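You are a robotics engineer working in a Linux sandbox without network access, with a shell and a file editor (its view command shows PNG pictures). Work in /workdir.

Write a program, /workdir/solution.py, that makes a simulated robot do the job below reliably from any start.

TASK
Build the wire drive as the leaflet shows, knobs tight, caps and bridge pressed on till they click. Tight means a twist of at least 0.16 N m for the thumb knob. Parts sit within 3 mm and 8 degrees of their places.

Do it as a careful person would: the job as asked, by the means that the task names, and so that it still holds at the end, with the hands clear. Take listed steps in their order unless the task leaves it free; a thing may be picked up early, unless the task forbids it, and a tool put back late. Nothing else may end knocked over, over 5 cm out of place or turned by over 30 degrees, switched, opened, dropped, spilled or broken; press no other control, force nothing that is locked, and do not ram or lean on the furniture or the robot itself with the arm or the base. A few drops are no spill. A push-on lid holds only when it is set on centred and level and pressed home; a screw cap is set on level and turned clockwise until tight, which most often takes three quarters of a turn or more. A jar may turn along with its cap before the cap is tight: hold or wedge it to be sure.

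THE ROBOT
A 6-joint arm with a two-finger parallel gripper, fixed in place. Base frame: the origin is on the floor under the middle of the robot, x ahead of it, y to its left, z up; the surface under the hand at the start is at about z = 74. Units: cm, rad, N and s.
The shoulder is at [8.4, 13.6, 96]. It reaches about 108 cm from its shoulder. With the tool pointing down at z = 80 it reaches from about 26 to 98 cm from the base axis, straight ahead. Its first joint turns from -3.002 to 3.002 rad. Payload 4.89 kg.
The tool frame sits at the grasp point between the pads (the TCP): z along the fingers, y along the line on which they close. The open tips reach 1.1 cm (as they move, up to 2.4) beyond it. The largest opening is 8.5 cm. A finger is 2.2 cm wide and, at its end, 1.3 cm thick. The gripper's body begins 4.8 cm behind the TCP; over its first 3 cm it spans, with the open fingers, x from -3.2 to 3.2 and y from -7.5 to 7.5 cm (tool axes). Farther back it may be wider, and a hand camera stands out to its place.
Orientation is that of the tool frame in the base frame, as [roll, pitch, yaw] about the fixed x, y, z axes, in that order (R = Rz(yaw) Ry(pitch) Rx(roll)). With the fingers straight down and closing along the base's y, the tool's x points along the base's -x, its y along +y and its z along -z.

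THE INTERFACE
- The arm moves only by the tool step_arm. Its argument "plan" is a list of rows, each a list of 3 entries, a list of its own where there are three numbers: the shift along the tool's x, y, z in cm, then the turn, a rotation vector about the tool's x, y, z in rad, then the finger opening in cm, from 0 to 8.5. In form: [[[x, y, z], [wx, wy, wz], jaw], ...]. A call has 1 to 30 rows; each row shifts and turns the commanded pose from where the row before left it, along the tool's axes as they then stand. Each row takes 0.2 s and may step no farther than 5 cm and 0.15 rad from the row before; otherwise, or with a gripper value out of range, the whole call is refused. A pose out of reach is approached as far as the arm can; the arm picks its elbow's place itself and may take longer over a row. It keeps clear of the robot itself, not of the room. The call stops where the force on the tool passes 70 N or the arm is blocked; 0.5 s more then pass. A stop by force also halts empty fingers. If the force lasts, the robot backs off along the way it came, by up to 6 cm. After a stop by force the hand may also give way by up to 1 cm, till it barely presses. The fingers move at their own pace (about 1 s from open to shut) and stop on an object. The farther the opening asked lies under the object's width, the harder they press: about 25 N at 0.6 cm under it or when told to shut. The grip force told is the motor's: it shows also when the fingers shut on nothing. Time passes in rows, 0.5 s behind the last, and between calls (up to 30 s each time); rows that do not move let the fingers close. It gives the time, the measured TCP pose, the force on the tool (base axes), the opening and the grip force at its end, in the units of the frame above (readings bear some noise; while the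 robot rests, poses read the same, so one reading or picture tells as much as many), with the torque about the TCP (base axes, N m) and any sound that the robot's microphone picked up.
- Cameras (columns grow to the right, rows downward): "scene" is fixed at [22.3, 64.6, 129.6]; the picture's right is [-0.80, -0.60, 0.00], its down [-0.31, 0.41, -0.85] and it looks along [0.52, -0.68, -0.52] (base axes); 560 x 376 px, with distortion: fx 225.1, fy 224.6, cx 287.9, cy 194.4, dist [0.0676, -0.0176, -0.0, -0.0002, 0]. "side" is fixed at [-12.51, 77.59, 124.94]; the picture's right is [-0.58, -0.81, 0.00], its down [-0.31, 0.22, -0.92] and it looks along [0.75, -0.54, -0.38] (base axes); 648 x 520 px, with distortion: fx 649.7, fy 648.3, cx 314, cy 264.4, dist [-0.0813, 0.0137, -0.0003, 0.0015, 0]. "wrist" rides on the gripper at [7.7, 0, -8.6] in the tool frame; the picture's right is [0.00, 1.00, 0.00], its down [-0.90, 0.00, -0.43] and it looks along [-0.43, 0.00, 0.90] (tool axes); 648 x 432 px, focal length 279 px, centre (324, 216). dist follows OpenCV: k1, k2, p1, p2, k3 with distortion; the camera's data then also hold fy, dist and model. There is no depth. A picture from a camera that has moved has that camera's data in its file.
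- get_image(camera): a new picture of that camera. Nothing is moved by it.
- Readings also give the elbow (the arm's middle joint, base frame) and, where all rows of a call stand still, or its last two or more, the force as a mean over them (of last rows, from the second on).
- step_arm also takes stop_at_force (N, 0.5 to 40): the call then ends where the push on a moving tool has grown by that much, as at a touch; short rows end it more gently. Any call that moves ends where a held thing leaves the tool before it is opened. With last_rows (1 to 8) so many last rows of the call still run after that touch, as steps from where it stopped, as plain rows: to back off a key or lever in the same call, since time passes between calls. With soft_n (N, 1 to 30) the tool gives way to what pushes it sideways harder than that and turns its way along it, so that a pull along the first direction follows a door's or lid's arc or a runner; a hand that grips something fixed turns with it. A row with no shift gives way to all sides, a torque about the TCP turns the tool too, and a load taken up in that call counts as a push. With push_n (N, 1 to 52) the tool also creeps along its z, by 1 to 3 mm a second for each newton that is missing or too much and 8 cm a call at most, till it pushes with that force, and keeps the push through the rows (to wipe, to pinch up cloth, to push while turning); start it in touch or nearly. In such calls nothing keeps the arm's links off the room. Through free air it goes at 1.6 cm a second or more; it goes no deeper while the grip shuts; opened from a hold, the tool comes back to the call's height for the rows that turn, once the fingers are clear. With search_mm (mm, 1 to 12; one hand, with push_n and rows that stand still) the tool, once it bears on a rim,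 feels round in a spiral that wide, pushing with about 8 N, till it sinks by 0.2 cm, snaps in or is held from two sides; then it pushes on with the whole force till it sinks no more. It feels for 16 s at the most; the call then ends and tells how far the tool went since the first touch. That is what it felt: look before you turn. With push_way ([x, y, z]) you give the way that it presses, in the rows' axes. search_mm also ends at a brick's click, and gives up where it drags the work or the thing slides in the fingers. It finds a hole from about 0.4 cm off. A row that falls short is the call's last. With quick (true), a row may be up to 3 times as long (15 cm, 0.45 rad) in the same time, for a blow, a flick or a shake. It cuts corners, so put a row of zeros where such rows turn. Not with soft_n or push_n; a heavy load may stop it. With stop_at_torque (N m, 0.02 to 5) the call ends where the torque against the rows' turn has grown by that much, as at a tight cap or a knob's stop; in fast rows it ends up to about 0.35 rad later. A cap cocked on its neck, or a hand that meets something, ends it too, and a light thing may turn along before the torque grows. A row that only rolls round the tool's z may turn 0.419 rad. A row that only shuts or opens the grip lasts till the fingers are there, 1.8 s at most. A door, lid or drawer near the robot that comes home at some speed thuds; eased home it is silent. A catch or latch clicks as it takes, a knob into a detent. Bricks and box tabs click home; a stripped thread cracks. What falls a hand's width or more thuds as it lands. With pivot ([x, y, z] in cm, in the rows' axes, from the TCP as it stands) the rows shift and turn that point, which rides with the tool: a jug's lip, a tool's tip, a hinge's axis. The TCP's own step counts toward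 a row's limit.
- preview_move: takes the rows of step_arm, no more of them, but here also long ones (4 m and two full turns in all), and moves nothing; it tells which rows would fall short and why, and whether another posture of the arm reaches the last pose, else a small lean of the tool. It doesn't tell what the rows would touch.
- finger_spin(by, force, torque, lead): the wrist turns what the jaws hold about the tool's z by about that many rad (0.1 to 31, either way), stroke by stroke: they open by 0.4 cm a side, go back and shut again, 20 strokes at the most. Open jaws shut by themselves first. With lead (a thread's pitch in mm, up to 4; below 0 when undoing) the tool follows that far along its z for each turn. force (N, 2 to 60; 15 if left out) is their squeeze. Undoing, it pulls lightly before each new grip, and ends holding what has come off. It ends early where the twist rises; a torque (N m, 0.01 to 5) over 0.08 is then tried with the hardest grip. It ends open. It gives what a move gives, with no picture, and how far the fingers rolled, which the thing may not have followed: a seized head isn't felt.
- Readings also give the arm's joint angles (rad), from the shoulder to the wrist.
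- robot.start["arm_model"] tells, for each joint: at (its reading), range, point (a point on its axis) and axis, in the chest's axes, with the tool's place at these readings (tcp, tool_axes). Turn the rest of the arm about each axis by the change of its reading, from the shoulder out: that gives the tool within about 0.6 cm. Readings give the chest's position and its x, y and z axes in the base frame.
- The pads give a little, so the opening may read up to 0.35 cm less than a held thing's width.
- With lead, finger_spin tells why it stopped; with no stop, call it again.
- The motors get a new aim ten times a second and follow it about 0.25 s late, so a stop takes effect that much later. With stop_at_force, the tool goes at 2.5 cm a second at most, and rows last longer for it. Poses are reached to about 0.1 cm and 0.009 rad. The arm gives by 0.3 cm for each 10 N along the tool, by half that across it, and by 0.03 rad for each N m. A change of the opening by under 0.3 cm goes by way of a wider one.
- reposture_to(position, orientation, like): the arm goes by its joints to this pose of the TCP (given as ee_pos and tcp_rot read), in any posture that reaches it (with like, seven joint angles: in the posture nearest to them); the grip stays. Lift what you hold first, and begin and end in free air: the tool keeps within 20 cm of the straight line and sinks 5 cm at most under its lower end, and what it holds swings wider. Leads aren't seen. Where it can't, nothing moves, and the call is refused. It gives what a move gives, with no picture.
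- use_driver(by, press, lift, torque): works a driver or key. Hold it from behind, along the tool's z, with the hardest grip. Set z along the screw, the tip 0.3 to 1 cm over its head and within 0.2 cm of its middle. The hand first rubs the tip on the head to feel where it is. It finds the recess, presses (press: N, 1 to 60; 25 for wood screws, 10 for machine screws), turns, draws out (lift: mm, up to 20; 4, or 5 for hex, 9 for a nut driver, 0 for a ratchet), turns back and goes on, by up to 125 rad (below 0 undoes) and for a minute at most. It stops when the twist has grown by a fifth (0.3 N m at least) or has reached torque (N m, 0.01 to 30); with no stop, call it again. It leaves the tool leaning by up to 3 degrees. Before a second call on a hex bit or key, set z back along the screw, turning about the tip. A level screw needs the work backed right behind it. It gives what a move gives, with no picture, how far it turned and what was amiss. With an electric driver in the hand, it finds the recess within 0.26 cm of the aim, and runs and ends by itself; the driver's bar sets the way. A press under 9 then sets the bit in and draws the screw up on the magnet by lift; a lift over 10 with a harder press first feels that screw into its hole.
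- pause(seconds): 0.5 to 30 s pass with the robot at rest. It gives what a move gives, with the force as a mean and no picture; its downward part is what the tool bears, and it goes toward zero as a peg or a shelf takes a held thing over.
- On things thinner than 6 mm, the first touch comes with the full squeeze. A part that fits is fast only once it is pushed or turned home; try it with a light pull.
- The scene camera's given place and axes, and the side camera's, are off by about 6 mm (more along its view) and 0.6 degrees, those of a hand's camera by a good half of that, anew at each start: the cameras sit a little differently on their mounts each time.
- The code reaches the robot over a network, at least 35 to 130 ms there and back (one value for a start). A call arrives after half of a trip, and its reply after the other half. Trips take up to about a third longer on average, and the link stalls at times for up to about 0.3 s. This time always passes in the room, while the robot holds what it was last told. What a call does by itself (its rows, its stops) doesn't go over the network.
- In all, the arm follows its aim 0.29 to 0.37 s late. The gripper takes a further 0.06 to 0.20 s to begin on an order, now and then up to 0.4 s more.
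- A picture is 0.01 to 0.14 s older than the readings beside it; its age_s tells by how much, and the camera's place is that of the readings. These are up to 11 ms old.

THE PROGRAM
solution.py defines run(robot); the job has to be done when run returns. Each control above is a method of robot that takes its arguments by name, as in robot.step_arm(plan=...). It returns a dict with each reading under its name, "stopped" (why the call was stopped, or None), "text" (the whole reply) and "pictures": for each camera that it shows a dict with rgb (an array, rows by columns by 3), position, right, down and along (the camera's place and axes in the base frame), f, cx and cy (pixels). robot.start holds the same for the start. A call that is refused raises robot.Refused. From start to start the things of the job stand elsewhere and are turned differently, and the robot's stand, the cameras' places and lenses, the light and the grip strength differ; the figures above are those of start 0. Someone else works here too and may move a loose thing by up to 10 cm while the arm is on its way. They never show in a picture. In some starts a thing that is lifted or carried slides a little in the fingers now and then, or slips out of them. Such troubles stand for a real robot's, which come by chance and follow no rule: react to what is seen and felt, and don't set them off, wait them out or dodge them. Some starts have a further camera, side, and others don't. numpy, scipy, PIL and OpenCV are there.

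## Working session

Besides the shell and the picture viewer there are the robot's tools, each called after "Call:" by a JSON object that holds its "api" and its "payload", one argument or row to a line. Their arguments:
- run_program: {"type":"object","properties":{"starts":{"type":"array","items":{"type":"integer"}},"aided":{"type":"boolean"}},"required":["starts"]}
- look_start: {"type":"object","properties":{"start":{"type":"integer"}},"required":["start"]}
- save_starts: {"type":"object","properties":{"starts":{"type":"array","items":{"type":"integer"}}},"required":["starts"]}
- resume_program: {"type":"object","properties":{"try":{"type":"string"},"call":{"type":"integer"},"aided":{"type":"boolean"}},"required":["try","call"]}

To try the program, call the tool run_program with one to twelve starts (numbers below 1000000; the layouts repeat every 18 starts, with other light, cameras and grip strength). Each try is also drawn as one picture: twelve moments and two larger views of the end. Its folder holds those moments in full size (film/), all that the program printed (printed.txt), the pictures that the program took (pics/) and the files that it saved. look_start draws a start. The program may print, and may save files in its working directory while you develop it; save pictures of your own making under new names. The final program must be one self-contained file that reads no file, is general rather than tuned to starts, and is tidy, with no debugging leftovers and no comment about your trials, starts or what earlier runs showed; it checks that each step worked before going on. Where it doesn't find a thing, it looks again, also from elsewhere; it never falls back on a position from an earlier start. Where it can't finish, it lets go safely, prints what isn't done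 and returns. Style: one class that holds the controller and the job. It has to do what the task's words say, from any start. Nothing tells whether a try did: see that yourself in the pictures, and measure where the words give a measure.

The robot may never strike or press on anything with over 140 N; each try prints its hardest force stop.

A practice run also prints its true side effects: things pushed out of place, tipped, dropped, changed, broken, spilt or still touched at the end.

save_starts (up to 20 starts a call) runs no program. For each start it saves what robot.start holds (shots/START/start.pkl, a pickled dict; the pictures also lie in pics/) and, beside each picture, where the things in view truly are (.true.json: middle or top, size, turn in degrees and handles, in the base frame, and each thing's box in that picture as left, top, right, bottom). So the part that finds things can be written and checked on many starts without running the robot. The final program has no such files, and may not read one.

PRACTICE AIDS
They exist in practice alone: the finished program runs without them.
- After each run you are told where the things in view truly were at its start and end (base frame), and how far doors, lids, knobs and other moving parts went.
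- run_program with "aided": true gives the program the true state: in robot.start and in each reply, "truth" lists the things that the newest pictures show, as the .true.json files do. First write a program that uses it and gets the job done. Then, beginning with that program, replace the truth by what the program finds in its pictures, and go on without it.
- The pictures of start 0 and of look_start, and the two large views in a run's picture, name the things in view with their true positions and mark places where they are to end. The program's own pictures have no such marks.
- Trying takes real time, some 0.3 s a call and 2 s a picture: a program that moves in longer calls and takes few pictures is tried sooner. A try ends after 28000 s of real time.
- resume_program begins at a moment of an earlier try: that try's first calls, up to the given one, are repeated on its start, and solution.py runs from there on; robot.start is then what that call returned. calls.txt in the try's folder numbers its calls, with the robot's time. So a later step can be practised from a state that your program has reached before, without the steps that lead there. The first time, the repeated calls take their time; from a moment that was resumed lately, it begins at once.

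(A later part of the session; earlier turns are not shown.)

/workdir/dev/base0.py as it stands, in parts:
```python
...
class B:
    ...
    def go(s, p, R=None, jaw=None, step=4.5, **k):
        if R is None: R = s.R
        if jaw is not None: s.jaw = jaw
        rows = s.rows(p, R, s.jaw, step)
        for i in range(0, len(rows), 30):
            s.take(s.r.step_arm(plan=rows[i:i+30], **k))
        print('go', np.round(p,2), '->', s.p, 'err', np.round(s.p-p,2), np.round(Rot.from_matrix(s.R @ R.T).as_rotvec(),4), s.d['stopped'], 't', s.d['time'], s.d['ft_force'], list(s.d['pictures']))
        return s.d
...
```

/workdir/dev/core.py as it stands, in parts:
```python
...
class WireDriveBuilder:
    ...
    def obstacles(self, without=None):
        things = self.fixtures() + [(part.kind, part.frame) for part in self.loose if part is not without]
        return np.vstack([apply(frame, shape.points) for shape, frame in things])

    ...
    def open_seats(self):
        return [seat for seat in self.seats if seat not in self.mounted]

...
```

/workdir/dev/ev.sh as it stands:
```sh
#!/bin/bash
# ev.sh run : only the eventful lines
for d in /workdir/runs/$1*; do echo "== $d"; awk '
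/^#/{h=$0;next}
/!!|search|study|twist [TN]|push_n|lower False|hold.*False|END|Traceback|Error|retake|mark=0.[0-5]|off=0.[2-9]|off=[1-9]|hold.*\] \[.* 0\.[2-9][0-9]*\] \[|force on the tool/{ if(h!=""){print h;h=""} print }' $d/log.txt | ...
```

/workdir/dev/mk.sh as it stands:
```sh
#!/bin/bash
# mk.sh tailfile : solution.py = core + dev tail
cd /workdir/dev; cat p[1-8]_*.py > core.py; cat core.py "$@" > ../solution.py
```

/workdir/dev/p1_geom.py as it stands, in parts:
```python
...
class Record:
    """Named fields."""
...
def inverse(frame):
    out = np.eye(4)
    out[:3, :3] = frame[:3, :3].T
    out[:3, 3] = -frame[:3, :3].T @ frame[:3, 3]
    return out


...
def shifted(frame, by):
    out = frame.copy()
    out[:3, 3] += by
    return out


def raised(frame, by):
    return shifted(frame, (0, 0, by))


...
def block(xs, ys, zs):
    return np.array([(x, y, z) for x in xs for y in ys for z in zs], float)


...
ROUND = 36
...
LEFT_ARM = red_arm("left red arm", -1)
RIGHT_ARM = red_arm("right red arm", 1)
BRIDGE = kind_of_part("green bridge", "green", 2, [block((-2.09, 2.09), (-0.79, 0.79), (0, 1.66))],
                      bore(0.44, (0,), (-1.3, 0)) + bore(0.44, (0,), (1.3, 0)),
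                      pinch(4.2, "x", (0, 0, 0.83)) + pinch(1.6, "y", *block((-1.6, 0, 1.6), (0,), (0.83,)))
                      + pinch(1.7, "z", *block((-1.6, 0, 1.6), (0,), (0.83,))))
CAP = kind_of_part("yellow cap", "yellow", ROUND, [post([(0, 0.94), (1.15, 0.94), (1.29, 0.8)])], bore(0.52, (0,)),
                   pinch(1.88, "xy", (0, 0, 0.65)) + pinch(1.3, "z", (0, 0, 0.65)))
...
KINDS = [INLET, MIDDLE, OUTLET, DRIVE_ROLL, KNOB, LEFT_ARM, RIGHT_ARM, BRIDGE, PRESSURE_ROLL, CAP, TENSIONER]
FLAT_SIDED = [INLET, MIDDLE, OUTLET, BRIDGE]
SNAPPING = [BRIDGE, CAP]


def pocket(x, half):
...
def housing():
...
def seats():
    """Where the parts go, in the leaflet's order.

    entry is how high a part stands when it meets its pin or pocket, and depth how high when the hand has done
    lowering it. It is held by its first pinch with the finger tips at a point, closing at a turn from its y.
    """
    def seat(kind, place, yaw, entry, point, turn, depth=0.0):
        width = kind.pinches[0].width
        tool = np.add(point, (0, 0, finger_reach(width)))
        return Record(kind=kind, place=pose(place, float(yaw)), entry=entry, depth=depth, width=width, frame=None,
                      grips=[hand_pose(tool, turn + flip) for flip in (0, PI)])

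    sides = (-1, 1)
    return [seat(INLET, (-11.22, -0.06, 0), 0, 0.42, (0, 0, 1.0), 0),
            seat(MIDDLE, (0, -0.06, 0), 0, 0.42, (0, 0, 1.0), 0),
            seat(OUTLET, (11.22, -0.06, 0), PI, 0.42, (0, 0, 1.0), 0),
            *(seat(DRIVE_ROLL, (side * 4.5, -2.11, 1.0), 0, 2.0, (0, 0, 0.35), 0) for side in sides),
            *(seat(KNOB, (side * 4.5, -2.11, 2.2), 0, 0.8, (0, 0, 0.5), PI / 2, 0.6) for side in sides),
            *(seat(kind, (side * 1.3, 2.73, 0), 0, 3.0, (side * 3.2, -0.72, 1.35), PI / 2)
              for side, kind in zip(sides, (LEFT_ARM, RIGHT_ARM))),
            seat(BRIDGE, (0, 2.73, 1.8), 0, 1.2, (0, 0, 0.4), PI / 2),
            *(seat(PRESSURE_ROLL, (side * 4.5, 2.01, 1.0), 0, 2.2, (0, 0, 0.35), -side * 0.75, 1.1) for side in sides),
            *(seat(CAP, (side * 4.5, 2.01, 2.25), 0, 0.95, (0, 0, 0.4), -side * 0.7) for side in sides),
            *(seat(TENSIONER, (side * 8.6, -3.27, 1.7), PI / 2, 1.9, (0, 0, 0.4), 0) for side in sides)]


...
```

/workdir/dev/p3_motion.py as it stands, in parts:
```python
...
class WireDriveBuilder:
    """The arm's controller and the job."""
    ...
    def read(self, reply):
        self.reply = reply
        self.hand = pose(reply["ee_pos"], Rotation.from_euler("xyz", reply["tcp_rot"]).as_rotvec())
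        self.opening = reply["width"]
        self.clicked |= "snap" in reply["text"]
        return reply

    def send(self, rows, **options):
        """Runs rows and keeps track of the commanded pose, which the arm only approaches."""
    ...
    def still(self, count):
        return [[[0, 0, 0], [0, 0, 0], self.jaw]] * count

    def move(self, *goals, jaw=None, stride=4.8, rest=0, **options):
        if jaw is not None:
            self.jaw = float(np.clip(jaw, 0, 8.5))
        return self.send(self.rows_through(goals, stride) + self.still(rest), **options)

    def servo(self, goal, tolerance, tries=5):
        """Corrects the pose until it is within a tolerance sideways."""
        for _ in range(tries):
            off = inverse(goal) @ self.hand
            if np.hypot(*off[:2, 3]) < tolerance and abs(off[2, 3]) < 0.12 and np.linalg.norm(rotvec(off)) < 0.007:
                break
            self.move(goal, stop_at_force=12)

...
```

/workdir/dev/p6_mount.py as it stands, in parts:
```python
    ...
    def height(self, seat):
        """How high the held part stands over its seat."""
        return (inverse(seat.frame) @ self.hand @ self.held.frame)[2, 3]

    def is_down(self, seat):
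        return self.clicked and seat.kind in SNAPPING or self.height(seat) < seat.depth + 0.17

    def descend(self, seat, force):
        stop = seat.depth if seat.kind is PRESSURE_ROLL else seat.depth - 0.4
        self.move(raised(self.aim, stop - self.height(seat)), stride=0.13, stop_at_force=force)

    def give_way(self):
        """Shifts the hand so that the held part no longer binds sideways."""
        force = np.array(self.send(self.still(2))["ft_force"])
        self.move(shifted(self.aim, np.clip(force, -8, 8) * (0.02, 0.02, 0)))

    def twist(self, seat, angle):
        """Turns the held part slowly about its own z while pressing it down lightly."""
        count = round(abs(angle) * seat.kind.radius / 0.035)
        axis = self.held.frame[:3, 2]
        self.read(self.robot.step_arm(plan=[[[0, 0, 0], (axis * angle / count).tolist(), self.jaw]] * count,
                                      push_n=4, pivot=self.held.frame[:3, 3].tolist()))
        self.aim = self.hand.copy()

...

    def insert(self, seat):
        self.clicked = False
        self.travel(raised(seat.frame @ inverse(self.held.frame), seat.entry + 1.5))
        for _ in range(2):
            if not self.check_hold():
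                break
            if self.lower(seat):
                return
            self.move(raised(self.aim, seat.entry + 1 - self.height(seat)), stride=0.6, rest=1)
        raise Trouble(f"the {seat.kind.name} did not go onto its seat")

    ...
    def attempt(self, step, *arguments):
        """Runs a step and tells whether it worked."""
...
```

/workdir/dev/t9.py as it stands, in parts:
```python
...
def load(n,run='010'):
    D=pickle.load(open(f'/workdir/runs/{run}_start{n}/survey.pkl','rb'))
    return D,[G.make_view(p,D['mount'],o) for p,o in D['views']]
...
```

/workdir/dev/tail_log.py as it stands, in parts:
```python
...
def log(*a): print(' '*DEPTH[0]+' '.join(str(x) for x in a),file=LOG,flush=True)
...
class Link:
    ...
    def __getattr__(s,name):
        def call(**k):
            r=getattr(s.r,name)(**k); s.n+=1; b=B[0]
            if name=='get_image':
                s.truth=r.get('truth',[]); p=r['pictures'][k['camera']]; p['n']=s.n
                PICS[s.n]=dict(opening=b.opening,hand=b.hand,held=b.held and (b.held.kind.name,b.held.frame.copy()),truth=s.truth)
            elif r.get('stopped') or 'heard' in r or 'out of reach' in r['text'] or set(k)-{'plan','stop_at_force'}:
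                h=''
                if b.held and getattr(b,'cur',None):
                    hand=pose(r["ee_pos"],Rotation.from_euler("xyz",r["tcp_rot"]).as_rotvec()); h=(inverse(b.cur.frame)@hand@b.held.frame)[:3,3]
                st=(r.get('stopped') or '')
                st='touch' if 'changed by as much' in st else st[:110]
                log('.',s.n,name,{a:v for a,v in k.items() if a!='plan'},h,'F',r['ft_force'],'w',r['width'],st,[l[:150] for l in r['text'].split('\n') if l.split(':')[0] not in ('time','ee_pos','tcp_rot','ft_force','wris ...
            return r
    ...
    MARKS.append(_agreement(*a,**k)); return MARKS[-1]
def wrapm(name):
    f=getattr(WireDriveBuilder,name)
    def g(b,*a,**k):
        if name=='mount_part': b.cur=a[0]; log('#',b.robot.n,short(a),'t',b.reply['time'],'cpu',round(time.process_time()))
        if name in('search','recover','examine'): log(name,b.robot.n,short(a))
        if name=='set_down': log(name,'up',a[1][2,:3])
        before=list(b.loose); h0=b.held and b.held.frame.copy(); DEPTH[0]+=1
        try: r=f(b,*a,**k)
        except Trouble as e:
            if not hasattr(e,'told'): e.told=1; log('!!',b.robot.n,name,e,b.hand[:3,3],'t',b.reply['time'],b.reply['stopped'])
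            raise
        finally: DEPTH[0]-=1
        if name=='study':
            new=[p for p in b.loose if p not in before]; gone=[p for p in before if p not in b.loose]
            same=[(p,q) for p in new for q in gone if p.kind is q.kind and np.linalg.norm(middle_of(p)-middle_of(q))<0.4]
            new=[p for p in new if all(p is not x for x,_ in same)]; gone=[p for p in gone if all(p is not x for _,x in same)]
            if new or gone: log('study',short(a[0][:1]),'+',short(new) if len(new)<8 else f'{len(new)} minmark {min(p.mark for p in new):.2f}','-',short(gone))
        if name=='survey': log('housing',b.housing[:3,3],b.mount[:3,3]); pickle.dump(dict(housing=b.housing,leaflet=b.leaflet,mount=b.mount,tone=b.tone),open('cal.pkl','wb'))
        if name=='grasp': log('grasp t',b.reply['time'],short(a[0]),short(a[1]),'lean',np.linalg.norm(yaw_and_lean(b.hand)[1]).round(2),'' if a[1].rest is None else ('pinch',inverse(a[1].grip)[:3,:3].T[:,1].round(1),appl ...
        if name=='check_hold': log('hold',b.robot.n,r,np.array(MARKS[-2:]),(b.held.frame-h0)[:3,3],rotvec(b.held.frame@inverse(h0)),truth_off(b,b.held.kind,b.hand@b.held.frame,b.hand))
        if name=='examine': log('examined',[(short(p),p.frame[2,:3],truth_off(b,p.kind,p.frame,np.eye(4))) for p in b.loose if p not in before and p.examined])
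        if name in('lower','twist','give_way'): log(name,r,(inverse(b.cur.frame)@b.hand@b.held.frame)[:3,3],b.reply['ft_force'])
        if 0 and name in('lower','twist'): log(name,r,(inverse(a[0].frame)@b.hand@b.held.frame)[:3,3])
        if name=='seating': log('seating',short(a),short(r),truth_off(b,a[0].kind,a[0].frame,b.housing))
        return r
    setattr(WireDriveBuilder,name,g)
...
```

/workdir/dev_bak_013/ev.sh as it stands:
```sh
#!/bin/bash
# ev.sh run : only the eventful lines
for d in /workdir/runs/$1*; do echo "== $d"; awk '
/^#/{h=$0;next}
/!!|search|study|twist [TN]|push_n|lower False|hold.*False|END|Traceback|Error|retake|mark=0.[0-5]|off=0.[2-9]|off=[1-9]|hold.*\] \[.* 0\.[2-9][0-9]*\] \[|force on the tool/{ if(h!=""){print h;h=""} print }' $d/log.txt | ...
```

```bash
cd /workdir/dev; bash ev.sh 016 190
```

```text
== /workdir/runs/016_start45
# 65 [<middle guide 0.0>] t 141.7 cpu 60
   . 78 {'push_n': 8, 'search_mm': 3} [0.14 0.06 0.01] F [-12.2, 4.7, 10.7] w 1.22  ['the tool went since the first touch: [0.29, 0.08, 0.01]']
# 328 [<yellow cap -4.5>] t 950.7 cpu 125
   !! 335 grasp the yellow cap was not between the fingers [75.26  1.6  76.73] t 966.9 None
# 336 [<yellow cap -4.5>] t 968.4 cpu 130
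  search 336 [yellow cap]
   study [pic338] + [<yellow cap [76.4  7.4 74.7] up1.0 m1.88>] - []
    study [pic345] + [<yellow cap [76.4  7.4 74.7] up1.0 m1.88>] - []
# 364 [<yellow cap 4.5>] t 1034.3 cpu 144
   study [pic366] + [<yellow cap [54.6 35.5 74.7] up1.0 m1.86>] - []
# 411 [<tensioner 8.6>] t 1120.7 cpu 153
END 16 t 1158.5 cpu 154
== /workdir/runs/016_start47
# 41 [<inlet guide -11.2>] t 76.3 cpu 62
   . 55 {'push_n': 8, 'search_mm': 3} [-0.03  0.03  0.01] F [0.4, 1.3, -0.6] w 1.22 it sank and bears again, or is held from two sides
# 183 [<thumb knob 4.5>] t 517.6 cpu 81
   !! 190 grasp the thumb knob was not between the fingers [73.43 70.67 76.91] t 534.6 None
# 191 [<thumb knob 4.5>] t 536.2 cpu 86
  search 191 [thumb knob]
   study [pic193] + [<thumb knob [77.1 66.8 75. ] up1.0 m1.74>] - []
    study [pic200] + [<thumb knob [77.1 66.8 75. ] up1.0 m1.74>] - []
   study [pic219] + [<thumb knob [62.  55.9 75. ] up1.0 m1.71>] - []
# 245 [<left red arm -1.3>] t 816.6 cpu 107
    . 262 {'push_n': 4, 'pivot': [-0.6439029762519084, -3.19052432520518, 3.73293580483697]} [ 0.03 -0.05  0.34] F [-2.7, -1.1, 3.5] w 1.02  
   twist None [ 0.03 -0.05  0.34] [-2.7, -1.1, 3.5]
    . 265 {'push_n': 4, 'pivot': [-0.6439029762519084, -3.19052432520518, 3.73293580483697]} [-0.01  0.13  0.37] F [2.6, -1.8, 2.5] w 1.02  
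   twist None [-0.01  0.13  0.37] [2.6, -1.8, 2.5]
  lower False [-0.01  0.13  0.2 ] [0.8, -1.0, 1.9]
    . 282 {'push_n': 4, 'pivot': [-0.6450952053421872, -3.1590327094224975, 3.6843188591977594]} [ 0.04 -0.09  0.41] F [-2.9, -3.0, 2.9] w 0.97  
   twist None [ 0.04 -0.09  0.41] [-2.9, -3.0, 2.9]
    . 285 {'push_n': 4, 'pivot': [-0.6450952053421872, -3.1590327094224975, 3.6843188591977594]} [ 0.02 -0.04  0.36] F [2.2, -0.9, 2.6] w 0.97  
   twist None [ 0.02 -0.04  0.36] [2.2, -0.9, 2.6]
  lower False [ 0.02 -0.04  0.33] [1.1, -2.8, 2.4]
  !! 289 insert the left red arm did not go onto its seat [68.5  19.31 84.58] t 892.7 None
# 314 [<right red arm 1.3>] t 937.0 cpu 112
  search 314 [right red arm]
   !! 356 search the right red arm was not found [71.56 28.35 94.23] t 1029.4 None
# 357 [<right red arm 1.3>] t 1036.2 cpu 132
  search 357 [right red arm]
   !! 389 search the right red arm was not found [71.44 28.43 94.29] t 1102.2 None
# 390 [<right red arm 1.3>] t 1107.4 cpu 148
  search 390 [right red arm]
   !! 422 search the right red arm was not found [71.56 28.43 94.19] t 1163.9 None
# 423 [<right red arm 1.3>] t 1171.3 cpu 157
  search 423 [right red arm]
   !! 455 search the right red arm was not found [71.61 28.48 94.37] t 1237.4 None
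# 456 [<right red arm 1.3>] t 1244.2 cpu 175
  search 456 [right red arm]
   !! 488 search the right red arm was not found [71.59 28.48 94.27] t 1306.6 None
# 489 [<right red arm 1.3>] t 1311.8 cpu 188
  search 489 [right red arm]
   !! 521 search the right red arm was not found [71.39 28.41 94.13] t 1374.6 None
END 8 t 1383.5 cpu 204
== /workdir/runs/016_start48
# 84 [<outlet guide 11.2>] t 187.8 cpu 64
  !! 92 insert the outlet guide slipped out of the fingers [76.39 -1.04 86.39] t 204.7 the held thing left the tool
# 93 [<outlet guide 11.2>] t 206.5 cpu 66
  search 93 [outlet guide]
   study [pic95] + [<outlet guide [75.1 -5.8 74.5] up0.0 m1.69>] - []
    study [pic102] + [<outlet guide [75.1 -5.8 74.5] up0.0 m1.70>] - []
   study [pic121] + [<outlet guide [76.1 -8.3 75.3] up1.0 m1.73>] - []
# 258 [<right red arm 1.3>] t 837.6 cpu 87
  !! 267 insert the right red arm slipped out of the fingers [86.78  4.99 86.65] t 858.5 the held thing left the tool
# 268 [<right red arm 1.3>] t 860.1 cpu 90
  search 268 [right red arm]
   study [pic270] + [<right red arm [94.   6.6 75.4] up0.0 m1.36>] - []
   study [pic283] + [<right red arm [94.   6.6 75.4] up0.0 m1.71>] - []
   study [pic293] + [<right red arm [93.9  6.6 75.4] up0.0 m1.62>] - []
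   study [pic324] + [<right red arm [94.   6.6 75.4] up0.0 m1.43>] - []
   !! 337 search the right red arm was not found [83.78  4.16 85.1 ] t 1059.9 None
# 338 [<right red arm 1.3>] t 1069.6 cpu 151
  search 338 [right red arm]
   study [pic340] + [<right red arm [94.   6.6 75.4] up0.0 m1.69>] - []
   study [pic371] + [<right red arm [94.   6.6 75.4] up0.0 m1.45>] - []
   !! 384 search the right red arm was not found [83.59  4.05 84.95] t 1187.3 None
# 385 [<right red arm 1.3>] t 1195.3 cpu 184
  search 385 [right red arm]
   study [pic387] + [<right red arm [94.   6.6 75.4] up0.0 m1.65>] - []
   study [pic418] + [<right red arm [94.   6.6 75.4] up0.0 m1.41>] - []
   !! 431 search the right red arm was not found [83.69  4.16 84.72] t 1307.4 None
# 432 [<right red arm 1.3>] t 1317.0 cpu 214
  search 432 [right red arm]
   study [pic434] + [<right red arm [94.   6.7 75.4] up0.0 m1.61>] - []
   study [pic465] + [<right red arm [94.   6.6 75.4] up0.0 m1.39>] - []
   !! 478 search the right red arm was not found [83.68  4.12 84.97] t 1433.8 None
# 479 [<right red arm 1.3>] t 1443.8 cpu 249
  search 479 [right red arm]
   study [pic481] + [<right red arm [94.   6.7 75.4] up0.0 m1.72>] - []
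   study [pic512] + [<right red arm [94.   6.6 75.4] up0.0 m1.40>] - []
   !! 525 search the right red arm was not found [83.64  4.18 84.9 ] t 1554.5 None
END 8 t 1562.7 cpu 274
== /workdir/runs/016_start49
# 144 [<thumb knob -4.5>] t 283.0 cpu 61
   . 162 {'push_n': 8, 'search_mm': 3} [-0.04 -0.07  0.55] F [0.5, 1.1, -0.1] w 2.5 it sank and bears again, or is held from two sides
# 277 [<pressure roll 4.5>] t 836.8 cpu 80
  hold 287 True [0.2  0.96] [ 0.   -0.    0.31] [ 0. -0.  0.] TRUE[-0.1   0.02 -0.05] yaw0 tilt0
# 348 [<tensioner 8.6>] t 965.0 cpu 91
   . 373 {'push_n': 8, 'search_mm': 3} [ 0.    0.04 -0.  ] F [-0.2, 0.0, 0.9] w 1.68 it sank and bears again, or is held from two sides
END 16 t 1043.2 cpu 106
== /workdir/runs/016_start50
# 62 [<middle guide 0.0>] t 140.2 cpu 68
   . 79 {'push_n': 8, 'search_mm': 3} [0.13 0.04 0.  ] F [1.3, 2.6, -0.4] w 1.21 it sank and bears again, or is held from two sides
# 87 [<outlet guide 11.2>] t 186.7 cpu 71
  study [pic89] + [<drive roll [ 46.1 -14.5  74.5] up1.0 m1.38>] - [<drive roll [ 46.1 -15.6  74.5] up1.0 m1.96>]
# 108 [<drive roll -4.5>] t 224.9 cpu 73
  study [pic110] + [<drive roll [ 46.2 -15.7  74.5] up1.0 m1.86>] - [<drive roll [ 46.1 -14.5  74.5] up1.0 m1.38>]
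# 189 [<left red arm -1.3>] t 681.1 cpu 81
    . 206 {'push_n': 4, 'pivot': [-0.7983242318824608, -3.204289752603337, 3.805528475429824]} [ 0.08 -0.05  0.29] F [-1.8, -3.2, 3.5] w 1.07  
   twist None [ 0.08 -0.05  0.29] [-1.8, -3.2, 3.5]
    . 209 {'push_n': 4, 'pivot': [-0.7983242318824608, -3.204289752603337, 3.805528475429824]} [0.07 0.1  0.29] F [1.1, 0.5, 3.9] w 1.07  
   twist None [0.07 0.1  0.29] [1.1, 0.5, 3.9]
  lower False [0.07 0.09 0.24] [0.8, 1.0, 1.0]
    . 226 {'push_n': 4, 'pivot': [-0.827965712003575, -3.1650830542978206, 3.784017454333778]} [ 0.08 -0.04  0.38] F [-1.7, -2.5, 2.7] w 1.02  
   twist None [ 0.08 -0.04  0.38] [-1.7, -2.5, 2.7]
    . 229 {'push_n': 4, 'pivot': [-0.827965712003575, -3.1650830542978206, 3.784017454333778]} [0.06 0.05 0.32] F [3.1, -2.3, 2.9] w 1.02  
   twist None [0.06 0.05 0.32] [3.1, -2.3, 2.9]
  lower False [0.08 0.06 0.22] [0.5, -1.1, 2.2]
  !! 233 insert the left red arm did not go onto its seat [63.46 19.4  84.64] t 756.2 None
# 261 [<right red arm 1.3>] t 803.8 cpu 86
   !! 268 grasp the right red arm was not between the fingers [ 55.91 -21.54  77.8 ] t 819.7 None
# 269 [<right red arm 1.3>] t 821.3 cpu 86
  search 269 [right red arm]
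   study [pic271] + [<right red arm [ 60.5 -24.2  74.7] up1.0 m2.05>] - []
    study [pic278] + [<right red arm [ 60.5 -24.2  74.7] up1.0 m2.02>] - []
# 416 [<tensioner 8.6>] t 1111.2 cpu 123
END 16 t 1149.7 cpu 125
== /workdir/runs/016_start51
# 165 [<thumb knob 4.5>] t 468.2 cpu 72
   !! 172 grasp the thumb knob was not between the fingers [62.72 65.71 76.8 ] t 479.3 None
# 173 [<thumb knob 4.5>] t 480.8 cpu 73
  search 173 [thumb knob]
   study [pic175] + [<thumb knob [60.2 71.2 75. ] up1.0 m1.75>] - []
    study [pic182] + [<thumb knob [60.2 71.2 75. ] up1.0 m1.73>] - []
# 206 [<left red arm -1.3>] t 711.5 cpu 84
    . 237 {'push_n': 4, 'pivot': [-0.6608234692514259, -3.182070773455589, 3.753779906099524]} [ 0.05 -0.03 -0.02] F [0.4, 1.1, -0.7] w 1.01  
   twist None [ 0.05 -0.03 -0.02] [0.4, 1.1, -0.7]
# 398 [<tensioner 8.6>] t 1063.6 cpu 133
END 16 t 1104.2 cpu 135
== /workdir/runs/016_start52
# 41 [<inlet guide -11.2>] t 75.4 cpu 64
   . 55 {'push_n': 8, 'search_mm': 3} [0.03 0.01 0.13] F [0.4, 1.0, 0.0] w 1.2 it sank and bears again, or is held from two sides
# 197 [<left red arm -1.3>] t 694.9 cpu 80
    . 216 {'push_n': 4, 'pivot': [-0.7358689306762969, -3.2047199760154754, 3.7034089715434106]} [ 0.04 -0.11  0.34] F [-0.4, -3.0, 3.3] w 1.0  
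   twist None [ 0.04 -0.11  0.34] [-0.4, -3.0, 3.3]
    . 219 {'push_n': 4, 'pivot': [-0.7358689306762969, -3.2047199760154754, 3.7034089715434106]} [0.05 0.03 0.3 ] F [2.9, 0.0, 2.4] w 1.01  
   twist None [0.05 0.03 0.3 ] [2.9, 0.0, 2.4]
  lower False [0.03 0.02 0.27] [0.5, 0.4, 1.2]
# 238 [<right red arm 1.3>] t 762.4 cpu 82
    . 257 {'push_n': 4, 'pivot': [-0.7811397916605713, 3.195267504261352, 3.873180680878775]} [-0.13 -0.03  0.21] F [-0.8, 1.1, 4.9] w 1.06  
   twist None [-0.13 -0.03  0.21] [-0.8, 1.1, 4.9]
    . 260 {'push_n': 4, 'pivot': [-0.7811397916605713, 3.195267504261352, 3.873180680878775]} [-0.07  0.08  0.25] F [2.8, 0.7, 2.9] w 1.06  
   twist None [-0.07  0.08  0.25] [2.8, 0.7, 2.9]
  !! 271 inspect the right red arm is not down on its seat [68.64 22.57 85.4 ] t 823.9 None
# 272 [<right red arm 1.3>] t 826.2 cpu 84
    . 291 {'push_n': 4, 'pivot': [-0.7540867949053549, 3.200984444697202, 3.8522981272465984]} [-0.08 -0.12  0.24] F [-1.4, 1.8, 2.8] w 1.02  
   twist None [-0.08 -0.12  0.24] [-1.4, 1.8, 2.8]
    . 294 {'push_n': 4, 'pivot': [-0.7540867949053549, 3.200984444697202, 3.8522981272465984]} [-0.08  0.03  0.22] F [2.6, -0.6, 3.5] w 1.04  
   twist None [-0.08  0.03  0.22] [2.6, -0.6, 3.5]
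  !! 305 inspect the right red arm is not down on its seat [68.64 22.85 85.56] t 878.2 None
# 431 [<tensioner -8.6>] t 1094.1 cpu 103
  !! 440 insert the tensioner slipped out of the fingers [63.81 54.75 85.85] t 1107.9 the held thing left the tool
# 441 [<tensioner -8.6>] t 1109.6 cpu 104
  search 441 [tensioner]
   study [pic443] + [<tensioner [62.2 60.2 74.8] up-0.0 m1.78>] - []
    study [pic450] + [<tensioner [62.2 60.2 74.8] up-0.0 m1.73>] - []
   study [pic457] + [<tensioner [ 75.  -23.3  74.8] up1.0 m1.84>] - []
# 484 [<tensioner 8.6>] t 1282.5 cpu 189
   study [pic498] + [<tensioner [60.4 57.1 74.8] up1.0 m1.85>] - []
   study [pic517] + [<tensioner [62.  56.  74.8] up1.0 m1.86>] - []
END 16 t 1462.6 cpu 254
== /workdir/runs/016_start53
# 195 [<left red arm -1.3>] t 672.8 cpu 82
   . 221 {'push_n': 8, 'search_mm': 3} [ 0.05  0.   -0.03] F [0.1, 0.6, -0.1] w 1.0 it sank and bears again, or is held from two sides
# 321 [<yellow cap 4.5>] t 908.9 cpu 110
   . 350 {'push_n': 8, 'search_mm': 3} [-0.01 -0.05 -0.  ] F [0.2, 0.5, 1.3] w 1.88 it sank and bears again, or is held from two sides
# 378 [<tensioner 8.6>] t 1007.0 cpu 122
END 16 t 1045.6 cpu 123
```

```bash
cd /workdir/runs; f(){ awk -v a=$2 -v b=$3 '/^#/{p=($2>=a&&$2<b)} p' $1/log.txt | sed -e "s/'pivot.*\]}/}/; s/step_arm //; s/{'stop_at_force': /{/; s/  */ /g"| cut -c1-200; }; f 016_start52 197 330; echo; f 016_start48 268 338 | head -24
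```

```text
# 197 [<left red arm -1.3>] t 694.9 cpu 80
 grasp t 705.3 <left red arm [68. 51.6 74.7] up1.0 m2.14> {opening=2.38 mark=2.33 width=0.98} lean 0.0 w 0.99 22.0 TRUE[-0.03 0.05 -0.06] yaw0 tilt0
 hold 206 True [0.89 0.89] [ 0. -0. 0.] [-0. -0. 0.] TRUE[-0.02 0.02 -0.1 ] yaw0 tilt0
 . 210 {8} [ 0.03 -0.05 0.42] F [0.6, -0.4, 0.6] w 0.99 touch 
 give_way None [ 0.02 -0.05 0.42] [0.1, 0.4, 0.9]
 . 213 {10} [ 0.07 -0.04 0.24] F [0.1, 0.2, 1.3] w 1.04 touch 
 give_way None [ 0.04 -0.04 0.33] [0.3, -3.7, 4.1]
 . 216 {'push_n': 4, } [ 0.04 -0.11 0.34] F [-0.4, -3.0, 3.3] w 1.0 
 twist None [ 0.04 -0.11 0.34] [-0.4, -3.0, 3.3]
 give_way None [ 0.05 -0.11 0.31] [-1.5, 0.1, 3.2]
 . 219 {'push_n': 4, } [0.05 0.03 0.3 ] F [2.9, 0.0, 2.4] w 1.01 
 twist None [0.05 0.03 0.3 ] [2.9, 0.0, 2.4]
 give_way None [0.05 0.02 0.31] [1.6, -0.7, 2.6]
 . 222 {10} [0.03 0.02 0.27] F [0.5, 0.4, 1.2] w 1.01 touch 
 lower False [0.03 0.02 0.27] [0.5, 0.4, 1.2]
 hold 224 True [0.54 0.72] [ 0.01 0.03 -0.02] [ 0. 0.06 -0.04] TRUE[ 0.03 0.02 -0.06] yaw1 tilt3
 . 230 {8} [-0.03 0.04 -0.02] F [0.0, 1.2, -0.3] w 1.04 touch 
 lower True [-0.03 0.04 -0.02] [0.0, 1.2, -0.3]
 seating [<left red arm -1.3> [pic234 pic236 pic238]] <left red arm [59.2 30.4 77.7] up1.0 m0.83> TRUE[-0.02 0.03 0.06] yaw1 tilt0
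# 238 [<right red arm 1.3>] t 762.4 cpu 82
 grasp t 780.8 <right red arm [ 52. -24.7 74.7] up1.0 m2.10> {opening=2.38 mark=2.30 width=0.98} lean 0.0 w 1.0 22.1 TRUE[ 0.02 0.05 -0.06] yaw0 tilt0
 hold 249 True [0.89 0.89] [0. 0. 0.] [-0. -0. -0.] TRUE[ 0.02 0.02 -0.05] yaw-0 tilt0
 . 251 {8} [-0.06 -0.01 0.34] F [1.0, 2.7, 1.2] w 1.0 touch 
 give_way None [-0.06 -0.03 0.36] [0.8, 2.1, 1.0]
 . 254 {10} [-0.08 0.07 0.22] F [0.7, -0.7, 0.8] w 1.06 touch 
 give_way None [-0.09 0.06 0.22] [2.3, -0.7, 1.5]
 . 257 {'push_n': 4, } [-0.13 -0.03 0.21] F [-0.8, 1.1, 4.9] w 1.06 
 twist None [-0.13 -0.03 0.21] [-0.8, 1.1, 4.9]
 give_way None [-0.13 -0.02 0.21] [-0.2, 0.5, 2.4]
 . 260 {'push_n': 4, } [-0.07 0.08 0.25] F [2.8, 0.7, 2.9] w 1.06 
 twist None [-0.07 0.08 0.25] [2.8, 0.7, 2.9]
 give_way None [-0.08 0.06 0.21] [1.3, -1.7, 4.2]
 . 263 {10} [-0.1 0.03 0.17] F [0.2, -0.8, 1.7] w 1.06 touch 
 lower True [-0.1 0.03 0.17] [0.2, -0.8, 1.7]
 seating [<right red arm 1.3> [pic267 pic269 pic271]] <right red arm [58.9 19.6 78.1] up1.0 m0.81> TRUE[-0.12 -0.26 0.46] yaw-5 tilt4
 !! 271 inspect the right red arm is not down on its seat [68.64 22.57 85.4 ] t 823.9 None
recover 271 [<right red arm 1.3>]
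# 272 [<right red arm 1.3>] t 826.2 cpu 84
 grasp t 838.2 <right red arm [58.9 19.6 78.1] up1.0 m0.81> {opening=1.98 mark=1.39 width=0.98} lean 0.05 w 1.01 22.3 TRUE[ 0.04 0.04 -0.1 ] yaw-0 tilt4
 hold 282 True [0.79 0.79] [ 0.01 -0. 0. ] [ 0. 0. -0.] TRUE[ 0.01 -0.02 -0.1 ] yaw-0 tilt1
 . 285 {8} [-0.09 -0.01 0.24] F [0.5, -0.6, 2.8] w 1.04 touch 
 give_way None [-0.07 -0.04 0.25] [1.1, 1.4, 2.4]
 . 288 {10} [-0.07 0.02 0.18] F [0.7, 0.3, 1.3] w 1.02 touch 
 give_way None [-0.07 -0.04 0.27] [1.7, 0.5, 1.3]
 . 291 {'push_n': 4, } [-0.08 -0.12 0.24] F [-1.4, 1.8, 2.8] w 1.02 
 twist None [-0.08 -0.12 0.24] [-1.4, 1.8, 2.8]
 give_way None [-0.08 -0.12 0.24] [-1.1, 1.8, 3.2]
 . 294 {'push_n': 4, } [-0.08 0.03 0.22] F [2.6, -0.6, 3.5] w 1.04 
 twist None [-0.08 0.03 0.22] [2.6, -0.6, 3.5]
 give_way None [-0.07 0.02 0.21] [0.3, -0.2, 2.9]
 . 297 {10} [-0.08 0.03 0.13] F [1.1, 1.1, 0.4] w 1.04 touch 
 lower True [-0.08 0.03 0.13] [1.1, 1.1, 0.4]
 seating [<right red arm 1.3> [pic301 pic303 pic305]] <right red arm [59. 19.6 78. ] up1.0 m0.82> TRUE[-0.12 -0.16 0.36] yaw-4 tilt4
 !! 305 inspect the right red arm is not down on its seat [68.64 22.85 85.56] t 878.2 None
recover 305 [<right red arm 1.3>]
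# 306 [<right red arm 1.3>] t 880.5 cpu 85
 grasp t 892.8 <right red arm [59. 19.6 78. ] up1.0 m0.82> {opening=1.98 mark=1.40 width=0.98} lean 0.07 w 0.99 22.4 TRUE[-0.02 0.02 -0.05] yaw0 tilt4
 hold 316 True [0.75 0.76] [-0.02 -0.01 -0. ] [0. 0. 0.] TRUE[ 0.03 0.01 -0.04] yaw0 tilt0
 . 318 {8} [0. 0.06 0.04] F [-0.3, 0.7, 0.2] w 0.99 touch 
 lower True [0. 0.06 0.04] [-0.3, 0.7, 0.2]
 seating [<right red arm 1.3> [pic322 pic324 pic326]] <right red arm [59.3 19.6 77.7] up1.0 m0.85> TRUE[-0.02 0.04 0.06] yaw1 tilt0
# 326 [<green bridge 0.0>] t 914.3 cpu 87
 grasp t 930.4 <green bridge [78.7 56.7 74.8] up1.0 m1.81> {mark=3.66 width=4.20 opening=5.60} lean 0.16 ('pinch', array([ 1., -0., 0.]), array([-0. , -0.1, 0.4])) w 4.21 20.4 TRUE[-0.03 0.06 -0.11] y
 set_down up [0. 0. 1.]
 . 336 {3} [-27.09 14.58 -4.78] F [0.3, 0.3, 0.6] w 4.21 touch 
 grasp t 949.6 <green bridge [74.1 52. 74.8] up1.0 m1.90> {opening=5.60 mark=2.39 width=4.20} lean 0.0 w 4.2 19.5 TRUE[-0.15 0.07 -0.12] yaw-1 tilt0
 hold 348 True [0.93 0.94] [0. 0. 0.] [ 0. -0. 0.] TRUE[-0.06 -0.02 -0.12] yaw0 tilt0
 . 350 {8} [-0.04 -0.05 0.04] F [-1.6, -3.4, 0.9] w 4.2 touch ['heard: snap']
 lower True [-0.04 -0.05 0.04] [-1.6, -3.4, 0.9]

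# 268 [<right red arm 1.3>] t 860.1 cpu 90
 search 268 [right red arm]
 study [pic270] + [<right red arm [94. 6.6 75.4] up0.0 m1.36>] - []
 examine 274 [<right red arm [94. 6.6 75.4] up0.0 m1.36>]
 examined []
 study [pic283] + [<right red arm [94. 6.6 75.4] up0.0 m1.71>] - []
 examine 285 [<right red arm [94. 6.6 75.4] up0.0 m1.71>]
 examined []
 study [pic293] + [<right red arm [93.9 6.6 75.4] up0.0 m1.62>] - []
 examine 315 [<right red arm [93.9 6.6 75.4] up0.0 m1.62>]
 examined []
 study [pic324] + [<right red arm [94. 6.6 75.4] up0.0 m1.43>] - []
 examine 330 [<right red arm [94. 6.6 75.4] up0.0 m1.43>]
 examined []
 !! 337 search the right red arm was not found [83.78 4.16 85.1 ] t 1059.9 None
recover 337 [<right red arm 1.3>]
```

```bash
cd /workdir/runs; grep -h 'seating' 016*/log.txt | sed -e 's/  */ /g; s/seating \[<//; s/ \[pic.*\]\] / /; s/\[[0-9. -]*\] up/up/' | awk '{print}' | cut -c1-150 | sort | head -5; python - <<'E'
import glob,re,collections,numpy as np
D=collections.defaultdict(list)
for f in sorted(glob.glob('016*/log.txt')):
    for l in open(f):
        if 'seating' in l: print(l[:250]) if not D else None; D[0].append(l)
E
```

```text
 drive roll -4.5> <drive roll up1.0 m0.74> TRUE[-0.03 -0. 0.06] yaw-1 tilt0
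 drive roll -4.5> <drive roll up1.0 m0.76> TRUE[-0.01 0.08 0.05] yaw-0 tilt0
 drive roll -4.5> <drive roll up1.0 m0.77> TRUE[ 0.02 -0.07 0.08] yaw6 tilt0
 drive roll -4.5> <drive roll up1.0 m0.77> TRUE[ 0.03 -0.01 0.08] yaw-0 tilt0
 drive roll -4.5> <drive roll up1.0 m0.78> TRUE[-0.01 0.03 0.09] yaw-0 tilt0
  seating [<inlet guide -11.2> [pic61 pic63 pic65]] <inlet guide [66.6 25.8 78.3] up1.0 m0.81> TRUE[0.06 0.06 0.08] yaw-0 tilt0
```

```bash
cd /workdir/runs; for d in 016*; do echo "== $d $(grep housing $d/log.txt | head -1) yaw $(python -c "
import pickle,numpy as np;h=pickle.load(open('$d/cal.pkl','rb'))['housing'];print(round(np.degrees(np.arctan2(h[1,0],h[0,0])),2))")"; awk '/^#/{p=/red arm/; n=0} p&&/hold|seating/{print; n=0; next} p&&/{.stop_at_force.: 8}/&&n++==0{print}' $d/log.txt | sed -e "s/step_arm {'stop_at_force': 8}//; s/  */ /g; s/\[pic.*\]\] <.*>//; s/True \[[^]]*\] \[[^]]*\] \[[^]]*\]//; s/ F .*//; s/seating \[//" | tr '\n' ' ' | sed 's/tilt0 *hold/\n hold/g; s/$/\n/' | cut -c1-260; done
```

```text
== 016_start45 housing [66.73 15.04 76.92] [-0.11 -0.2   0.54] yaw -89.84
 hold 221  TRUE[ 0.04 0.05 -0.16] yaw-0 tilt0  . 224 [ 0.01 0.1 -0.02]  <left red arm -1.3>  TRUE[0.05 0.05 0.09] yaw-0 
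 hold 243  TRUE[ 0.07 0.04 -0.14] yaw-0 tilt0  . 249 [ 0.03 0.01 -0.03]  <right red arm 1.3>  TRUE[ 0.05 -0.07 0.09] yaw-1 tilt0 
== 016_start47 housing [66.73 14.97 76.94] [-0.03  0.14 -0.21] yaw -89.89
 hold 254  TRUE[ 0.01 0.01 -0.04] yaw-0 tilt0  . 256 [0.03 0.04 0.42]  hold 270  TRUE[ 0.12 0.01 -0.05] yaw1 tilt3  . 276 [ 0.01 -0.03 0.48]  hold 303  TRUE[-0.02 -0.02 -0.04] yaw-0 tilt0  . 306 [ 0. 0.01 -0.01]  <left red arm -1.3>  TRUE[-0.03 0.05 0.07] yaw1
== 016_start48 housing [76.81 14.97 76.94] [-0.3   0.26  0.21] yaw -90.04
 hold 247  TRUE[ 0.11 -0.01 -0.11] yaw0 tilt0  . 250 [-0.07 0.07 -0.05]  <left red arm -1.3>  TRUE[-0.03 -0.04 0.07] yaw0 tilt0 
== 016_start49 housing [61.76 24.95 76.95] [ 0.08  0.01 -0.01] yaw -89.98
 hold 210  TRUE[-0.08 0.04 -0.1 ] yaw0 tilt0  . 213 [-0.05 0.03 -0.02]  <left red arm -1.3>  TRUE[-0.05 0.12 0.06] yaw-1 
 hold 231  TRUE[-0.05 -0.02 -0.05] yaw-1 tilt0  . 233 [-0.06 0.06 -0.01]  <right red arm 1.3>  TRUE[-0.05 0.11 0.06] yaw1 tilt0 
== 016_start50 housing [61.7  15.   76.91] [0.34 0.12 0.3 ] yaw -89.84
 hold 198  TRUE[-0.01 -0.02 -0.06] yaw0 tilt0  . 200 [0.06 0.05 0.39]  hold 214  TRUE[-0.02 -0.02 -0.09] yaw1 tilt2  . 220 [ 0.04 -0.02 0.4 ]  hold 247  TRUE[-0.04 0.02 -0.07] yaw0 tilt0  . 253 [-0.02 0. 0.03]  <left red arm -1.3>  TRUE[0.01 0.09 0.1 ] yaw-0 
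 hold 292  TRUE[ 0.06 -0.01 -0.13] yaw-0 tilt0  . 294 [ 0.05 0.05 -0.02]  <right red arm 1.3>  TRUE[ 0.01 -0.04 0.1 ] yaw-1 tilt0 
== 016_start51 housing [71.74 25.   76.95] [ 0.28 -0.58 -0.16] yaw -89.94
 hold 228  TRUE[-0.03 -0.03 -0.08] yaw0 tilt0  . 231 [ 0.02 -0.02 0.46]  <left red arm -1.3>  TRUE[-0. 0.04 0.06] yaw-0 
 hold 254  TRUE[-0. -0.01 -0.02] yaw-1 tilt0  . 260 [ 0.02 0. -0.01]  <right red arm 1.3>  TRUE[-0. 0.02 0.06] yaw-1 tilt0 
== 016_start52 housing [56.74 24.98 76.95] [-0.05 -0.29 -0.47] yaw -90.04
 hold 206  TRUE[-0.02 0.02 -0.1 ] yaw0 tilt0  . 210 [ 0.03 -0.05 0.42]  hold 224  TRUE[ 0.03 0.02 -0.06] yaw1 tilt3  . 230 [-0.03 0.04 -0.02]  <left red arm -1.3>  TRUE[-0.02 0.03 0.06] yaw1 
 hold 249  TRUE[ 0.02 0.02 -0.05] yaw-0 tilt0  . 251 [-0.06 -0.01 0.34]  <right red arm 1.3>  TRUE[-0.12 -0.26 0.46] yaw-5 tilt4  hold 282  TRUE[ 0.01 -0.02 -0.1 ] yaw-0 tilt1  . 285 [-0.09 -0.01 0.24]  <right red arm 1.3>  TRUE[-0.12 -0.16 0.36] yaw-4 tilt4  
== 016_start53 housing [71.78 15.02 76.92] [-0.05 -0.2   1.11] yaw -90.02
 hold 216  TRUE[ 0.01 0. -0.06] yaw0 tilt0  . 220 [0.05 0.03 2.84]  <left red arm -1.3>  TRUE[ 0.02 -0.01 0.09] yaw0 
 hold 238  TRUE[ 0.03 -0. -0.12] yaw-0 tilt0  . 241 [-0.02 -0.01 -0.01]  <right red arm 1.3>  TRUE[ 0.02 -0.01 0.09] yaw-1 tilt0 
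```

```bash
cd /workdir/dev; python - <<'E'
s=open('p6_mount.py').read()
def rep(a,b):
    global s
    assert s.count(a)==1,(s.count(a),a); s=s.replace(a,b)
a=s.index('    def twist('); b=s.index('    def insert(')
s=s[:a]+'''    def twist(self, seat, way):
        """Turns the held part about its own z under a light push, till it sinks or its far end has gone a way.

        The pivot is put beyond the part's axis to make up for the give of the arm.
        """
        top, turn = self.height(seat), self.held.frame[:3, 2] * np.sign(way) * 0.033 / seat.kind.radius
        for _ in range(round(abs(way) / 0.1)):
            self.read(self.robot.step_arm(plan=[[[0, 0, 0], turn.tolist(), self.jaw]] * 3, push_n=3.5,
                                          pivot=(self.held.frame[:3, 3] * (1.9, 1.9, 1)).tolist()))
            self.aim = self.hand.copy()
            if self.height(seat) < top - 0.16:
                return True
        return False

    def lower(self, seat):
        """Lowers the held part onto its seat, feeling for the way where it meets a rim; True once it is down."""
        self.servo(raised(seat.frame @ inverse(self.held.frame), seat.entry + 0.25), 0.05)
        self.descend(seat, 8)
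        if not self.is_down(seat) and self.height(seat) > seat.entry - 0.25:
            self.send(self.still(3), push_n=8, search_mm=3)
        if not self.is_down(seat) and self.height(seat) < seat.entry + 0.2:
            if seat.kind not in RED_ARMS or self.height(seat) > 0.6:
                self.ease_down(seat)
            if seat.kind.symmetry < ROUND and seat.kind not in SNAPPING:
                off_stop = np.sign(seat.place[0, 3] * (0.37 - self.height(seat))) or 1
                for way in (0.4, -0.8, 0.8):
                    if not self.is_down(seat) and self.twist(seat, way * off_stop):
                        self.ease_down(seat)
        return self.is_down(seat) or seat.kind in SNAPPING and self.height(seat) < seat.entry - 0.25

'''+s[b:]
a=s.index('    def give_way('); b=s.index('    def twist(')
s=s[:a]+'''    def ease_down(self, seat):
        """Shifts the hand so that the held part no longer binds sideways, and lowers it further."""
        force = np.array(self.send(self.still(2))["ft_force"])
        self.move(shifted(self.aim, np.clip(force, -8, 8) * (0.02, 0.02, 0)))
        self.descend(seat, 9)

'''+s[b:]
open('p6_mount.py','w').write(s)
s=open('p1_geom.py').read()
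rep('SNAPPING = [BRIDGE, CAP]\n','SNAPPING = [BRIDGE, CAP]\nRED_ARMS = [LEFT_ARM, RIGHT_ARM]\n')
rep('zip(sides, (LEFT_ARM, RIGHT_ARM))','zip(sides, RED_ARMS)')
open('p1_geom.py','w').write(s)
s=open('tail_log.py').read()
s=s.replace('give_way','ease_down')
rep("        if name=='mount_part': b.cur=a[0];","        if name=='mount_part': snap(b); b.cur=a[0];")
rep("def wrapm(name):",'''SNAPS={}
def snap(b):
    d={k:v for k,v in vars(b).items() if k in 'aim jaw mount bench tone housing leaflet ground lost_at searches used_grips'.split()}
    d['arm']=vars(b.arm); d['loose']=[{**vars(p),'kind':KINDS.index(p.kind)} for p in b.loose]
    d['mounted']=[b.seats.index(x) for x in b.mounted]; d['upset']=[KINDS.index(k) for k in b.upset]
    SNAPS[b.robot.n]=pickle.dumps(d); pickle.dump(SNAPS,open('snaps.pkl','wb'))
def restore(b,d):
    vars(b).update(d); b.arm=Record(**d['arm']); b.loose=[Record(**{**p,'kind':KINDS[p['kind']]}) for p in d['loose']]
    b.mounted=[b.seats[i] for i in d['mounted']]; b.upset=[KINDS[i] for i in d['upset']]
    for x in b.seats: x.frame=b.housing@x.place
    if b.ground is None: b.ground=ConvexHull(np.vstack([b.obstacles()[:,:2],block((45,92),(-35,65),(0,))[:,:2]])).equations
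    pickle.dump(dict(housing=b.housing,leaflet=b.leaflet,mount=b.mount,tone=b.tone),open('cal.pkl','wb'))
def wrapm(name):''')
rep("f'{len(new)} minmark {min(p.mark for p in new):.2f}'","f'{len(new)} minmark {min(p.mark for p in new):.2f} odd '+str([(k.name,n) for k in KINDS if (n:=sum(p.kind is k for p in b.loose)-sum(x.kind is k for x in b.open_seats()))])")
rep("elif r.get('stopped') or 'heard' in r","elif 'pivot' in k: pass\n            elif r.get('stopped') or 'heard' in r")
open('tail_log.py','w').write(s)
open('mkresume.py','w').write('''import sys,pickle,glob,os,base64,numpy as np
sys.path.insert(0,'/workdir/dev')
d=glob.glob(f'/workdir/runs/{sys.argv[1]}*')[0]; call=int(sys.argv[2]); nseats=int(sys.argv[3])
if os.path.exists(d+'/snaps.pkl'): raw=pickle.load(open(d+'/snaps.pkl','rb'))[call]
else:
    import core as G
    class Rb: start=pickle.load(open('/workdir/shots/0/start.pkl','rb'))
    c=pickle.load(open(d+'/cal.pkl','rb'))
    raw=pickle.dumps({**c,'bench':c['housing'][2,3]-3,'ground':None,'arm':vars(G.WireDriveBuilder(Rb).arm),'loose':[],'mounted':list(range(int(sys.argv[4]))),**eval(sys.argv[5])})
open('/workdir/dev/tail_resume.py','w').write(f"""
import base64
WireDriveBuilder.measure_arm=lambda b,start: None
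def MAIN(b):
    restore(b,pickle.loads(base64.b64decode({base64.b64encode(raw)!r}))); b.robot.n={call}
    for seat in b.open_seats()[:{nseats}]:
        for _ in range({os.environ.get('TRIES',3)}):
            if b.attempt(b.mount_part,seat): break
            b.attempt(b.recover,seat)
""")
''')
E
cat tail_survey.py; echo 'def MAIN(b):
    b.survey(); log([short(p) for p in b.loose])' > tail_survey.py; bash mk.sh tail_log.py tail_survey.py; sed -n 266,270p ../runs/016_start48/calls.txt
```

```text
import pickle
def run(robot):
    b=WireDriveBuilder(robot); out=[]
    b.move(raised(b.hand,107-b.hand[2,3]),jaw=0)
    for h in b.survey_poses():
        b.move(h,rest=1); p=b.posture(h)
        print(np.round((inverse(h)@b.hand)[:3,3],2), round(p.swing,2),round(p.roll,2),round(p.spare,1),b.reply['joint angles'][::6],b.reply['stopped'])
        out.append((robot.get_image(camera='wrist')['pictures']['wrist'],b.opening))
    pickle.dump(out,open('survey.pkl','wb'))
266 855.6 s step_arm
267 858.5 s step_arm
268 860.1 s step_arm
269 862.1 s step_arm
270 862.3 s get_image
```

Call:
{"api": "run_program", "payload": {
  "starts": [47],
  "aided": true
}}

```text
start 47: the program ran to its end; ended at 70 s after 41 calls; force stops 0; side effects: none; picture: runs/017_start47/film.png
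truly, at the start (base frame, cm): inlet guide middle [82.2, 35.0, 75.3], turned 88.0 degrees; middle guide middle [74.1, -6.9, 75.3], turned 113.0 degrees; outlet guide middle [76.2, -24.3, 75.3], turned 116.0 degrees; drive roll middle [65.8, 43.5, 74.6], turned -171.0 degrees; left red arm middle [45.5, 24.7, 75.7], turned 150.0 degrees; pressure roll middle [71.6, 44.5, 74.6], turned 88.0 degrees; tensioner middle [54.1, 37.6, 74.9], turned 120.0 degrees; drive roll middle [74.8, 21.0, 74.6], turned -27.0 degrees; right red arm middle [48.9, 2.3, 75.7], turned -51.0 degrees; pressure roll middle [85.3, -25.0, 74.6], turned 78.0 degrees; tensioner middle [60.4, -19.8, 74.9], turned 106.0 degrees; thumb knob middle [74.0, 71.0, 75.0], turned 89.0 degrees; yellow cap middle [70.6, 55.0, 74.6], turned 103.0 degrees; thumb knob middle [82.2, -2.1, 75.0], turned 25.0 degrees; yellow cap middle [80.8, 4.8, 74.6], turned 56.0 degrees; green bridge middle [53.9, 46.9, 74.8], turned 165.0 degrees
truly, at the end (base frame, cm): inlet guide middle [82.2, 35.0, 75.3], turned 88.0 degrees; middle guide middle [74.1, -6.9, 75.3], turned 113.0 degrees; outlet guide middle [76.2, -24.3, 75.3], turned 116.0 degrees; drive roll middle [65.8, 43.5, 74.6], turned -171.0 degrees; left red arm middle [45.5, 24.7, 75.7], turned 150.0 degrees; pressure roll middle [71.6, 44.5, 74.6], turned 88.0 degrees; tensioner middle [54.1, 37.6, 74.9], turned 120.0 degrees; drive roll middle [74.8, 21.0, 74.6], turned -27.0 degrees; right red arm middle [48.9, 2.3, 75.7], turned -51.0 degrees; pressure roll middle [85.3, -25.0, 74.6], turned 78.0 degrees; tensioner middle [60.4, -19.8, 74.9], turned 106.0 degrees; thumb knob middle [74.0, 71.0, 75.0], turned 89.0 degrees; yellow cap middle [70.6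, 55.0, 74.6], turned 103.0 degrees; thumb knob middle [82.2, -2.1, 75.0], turned 25.0 degrees; yellow cap middle [80.8, 4.8, 74.6], turned 56.0 degrees; green bridge middle [53.9, 46.9, 74.8], turned 165.0 degrees
```

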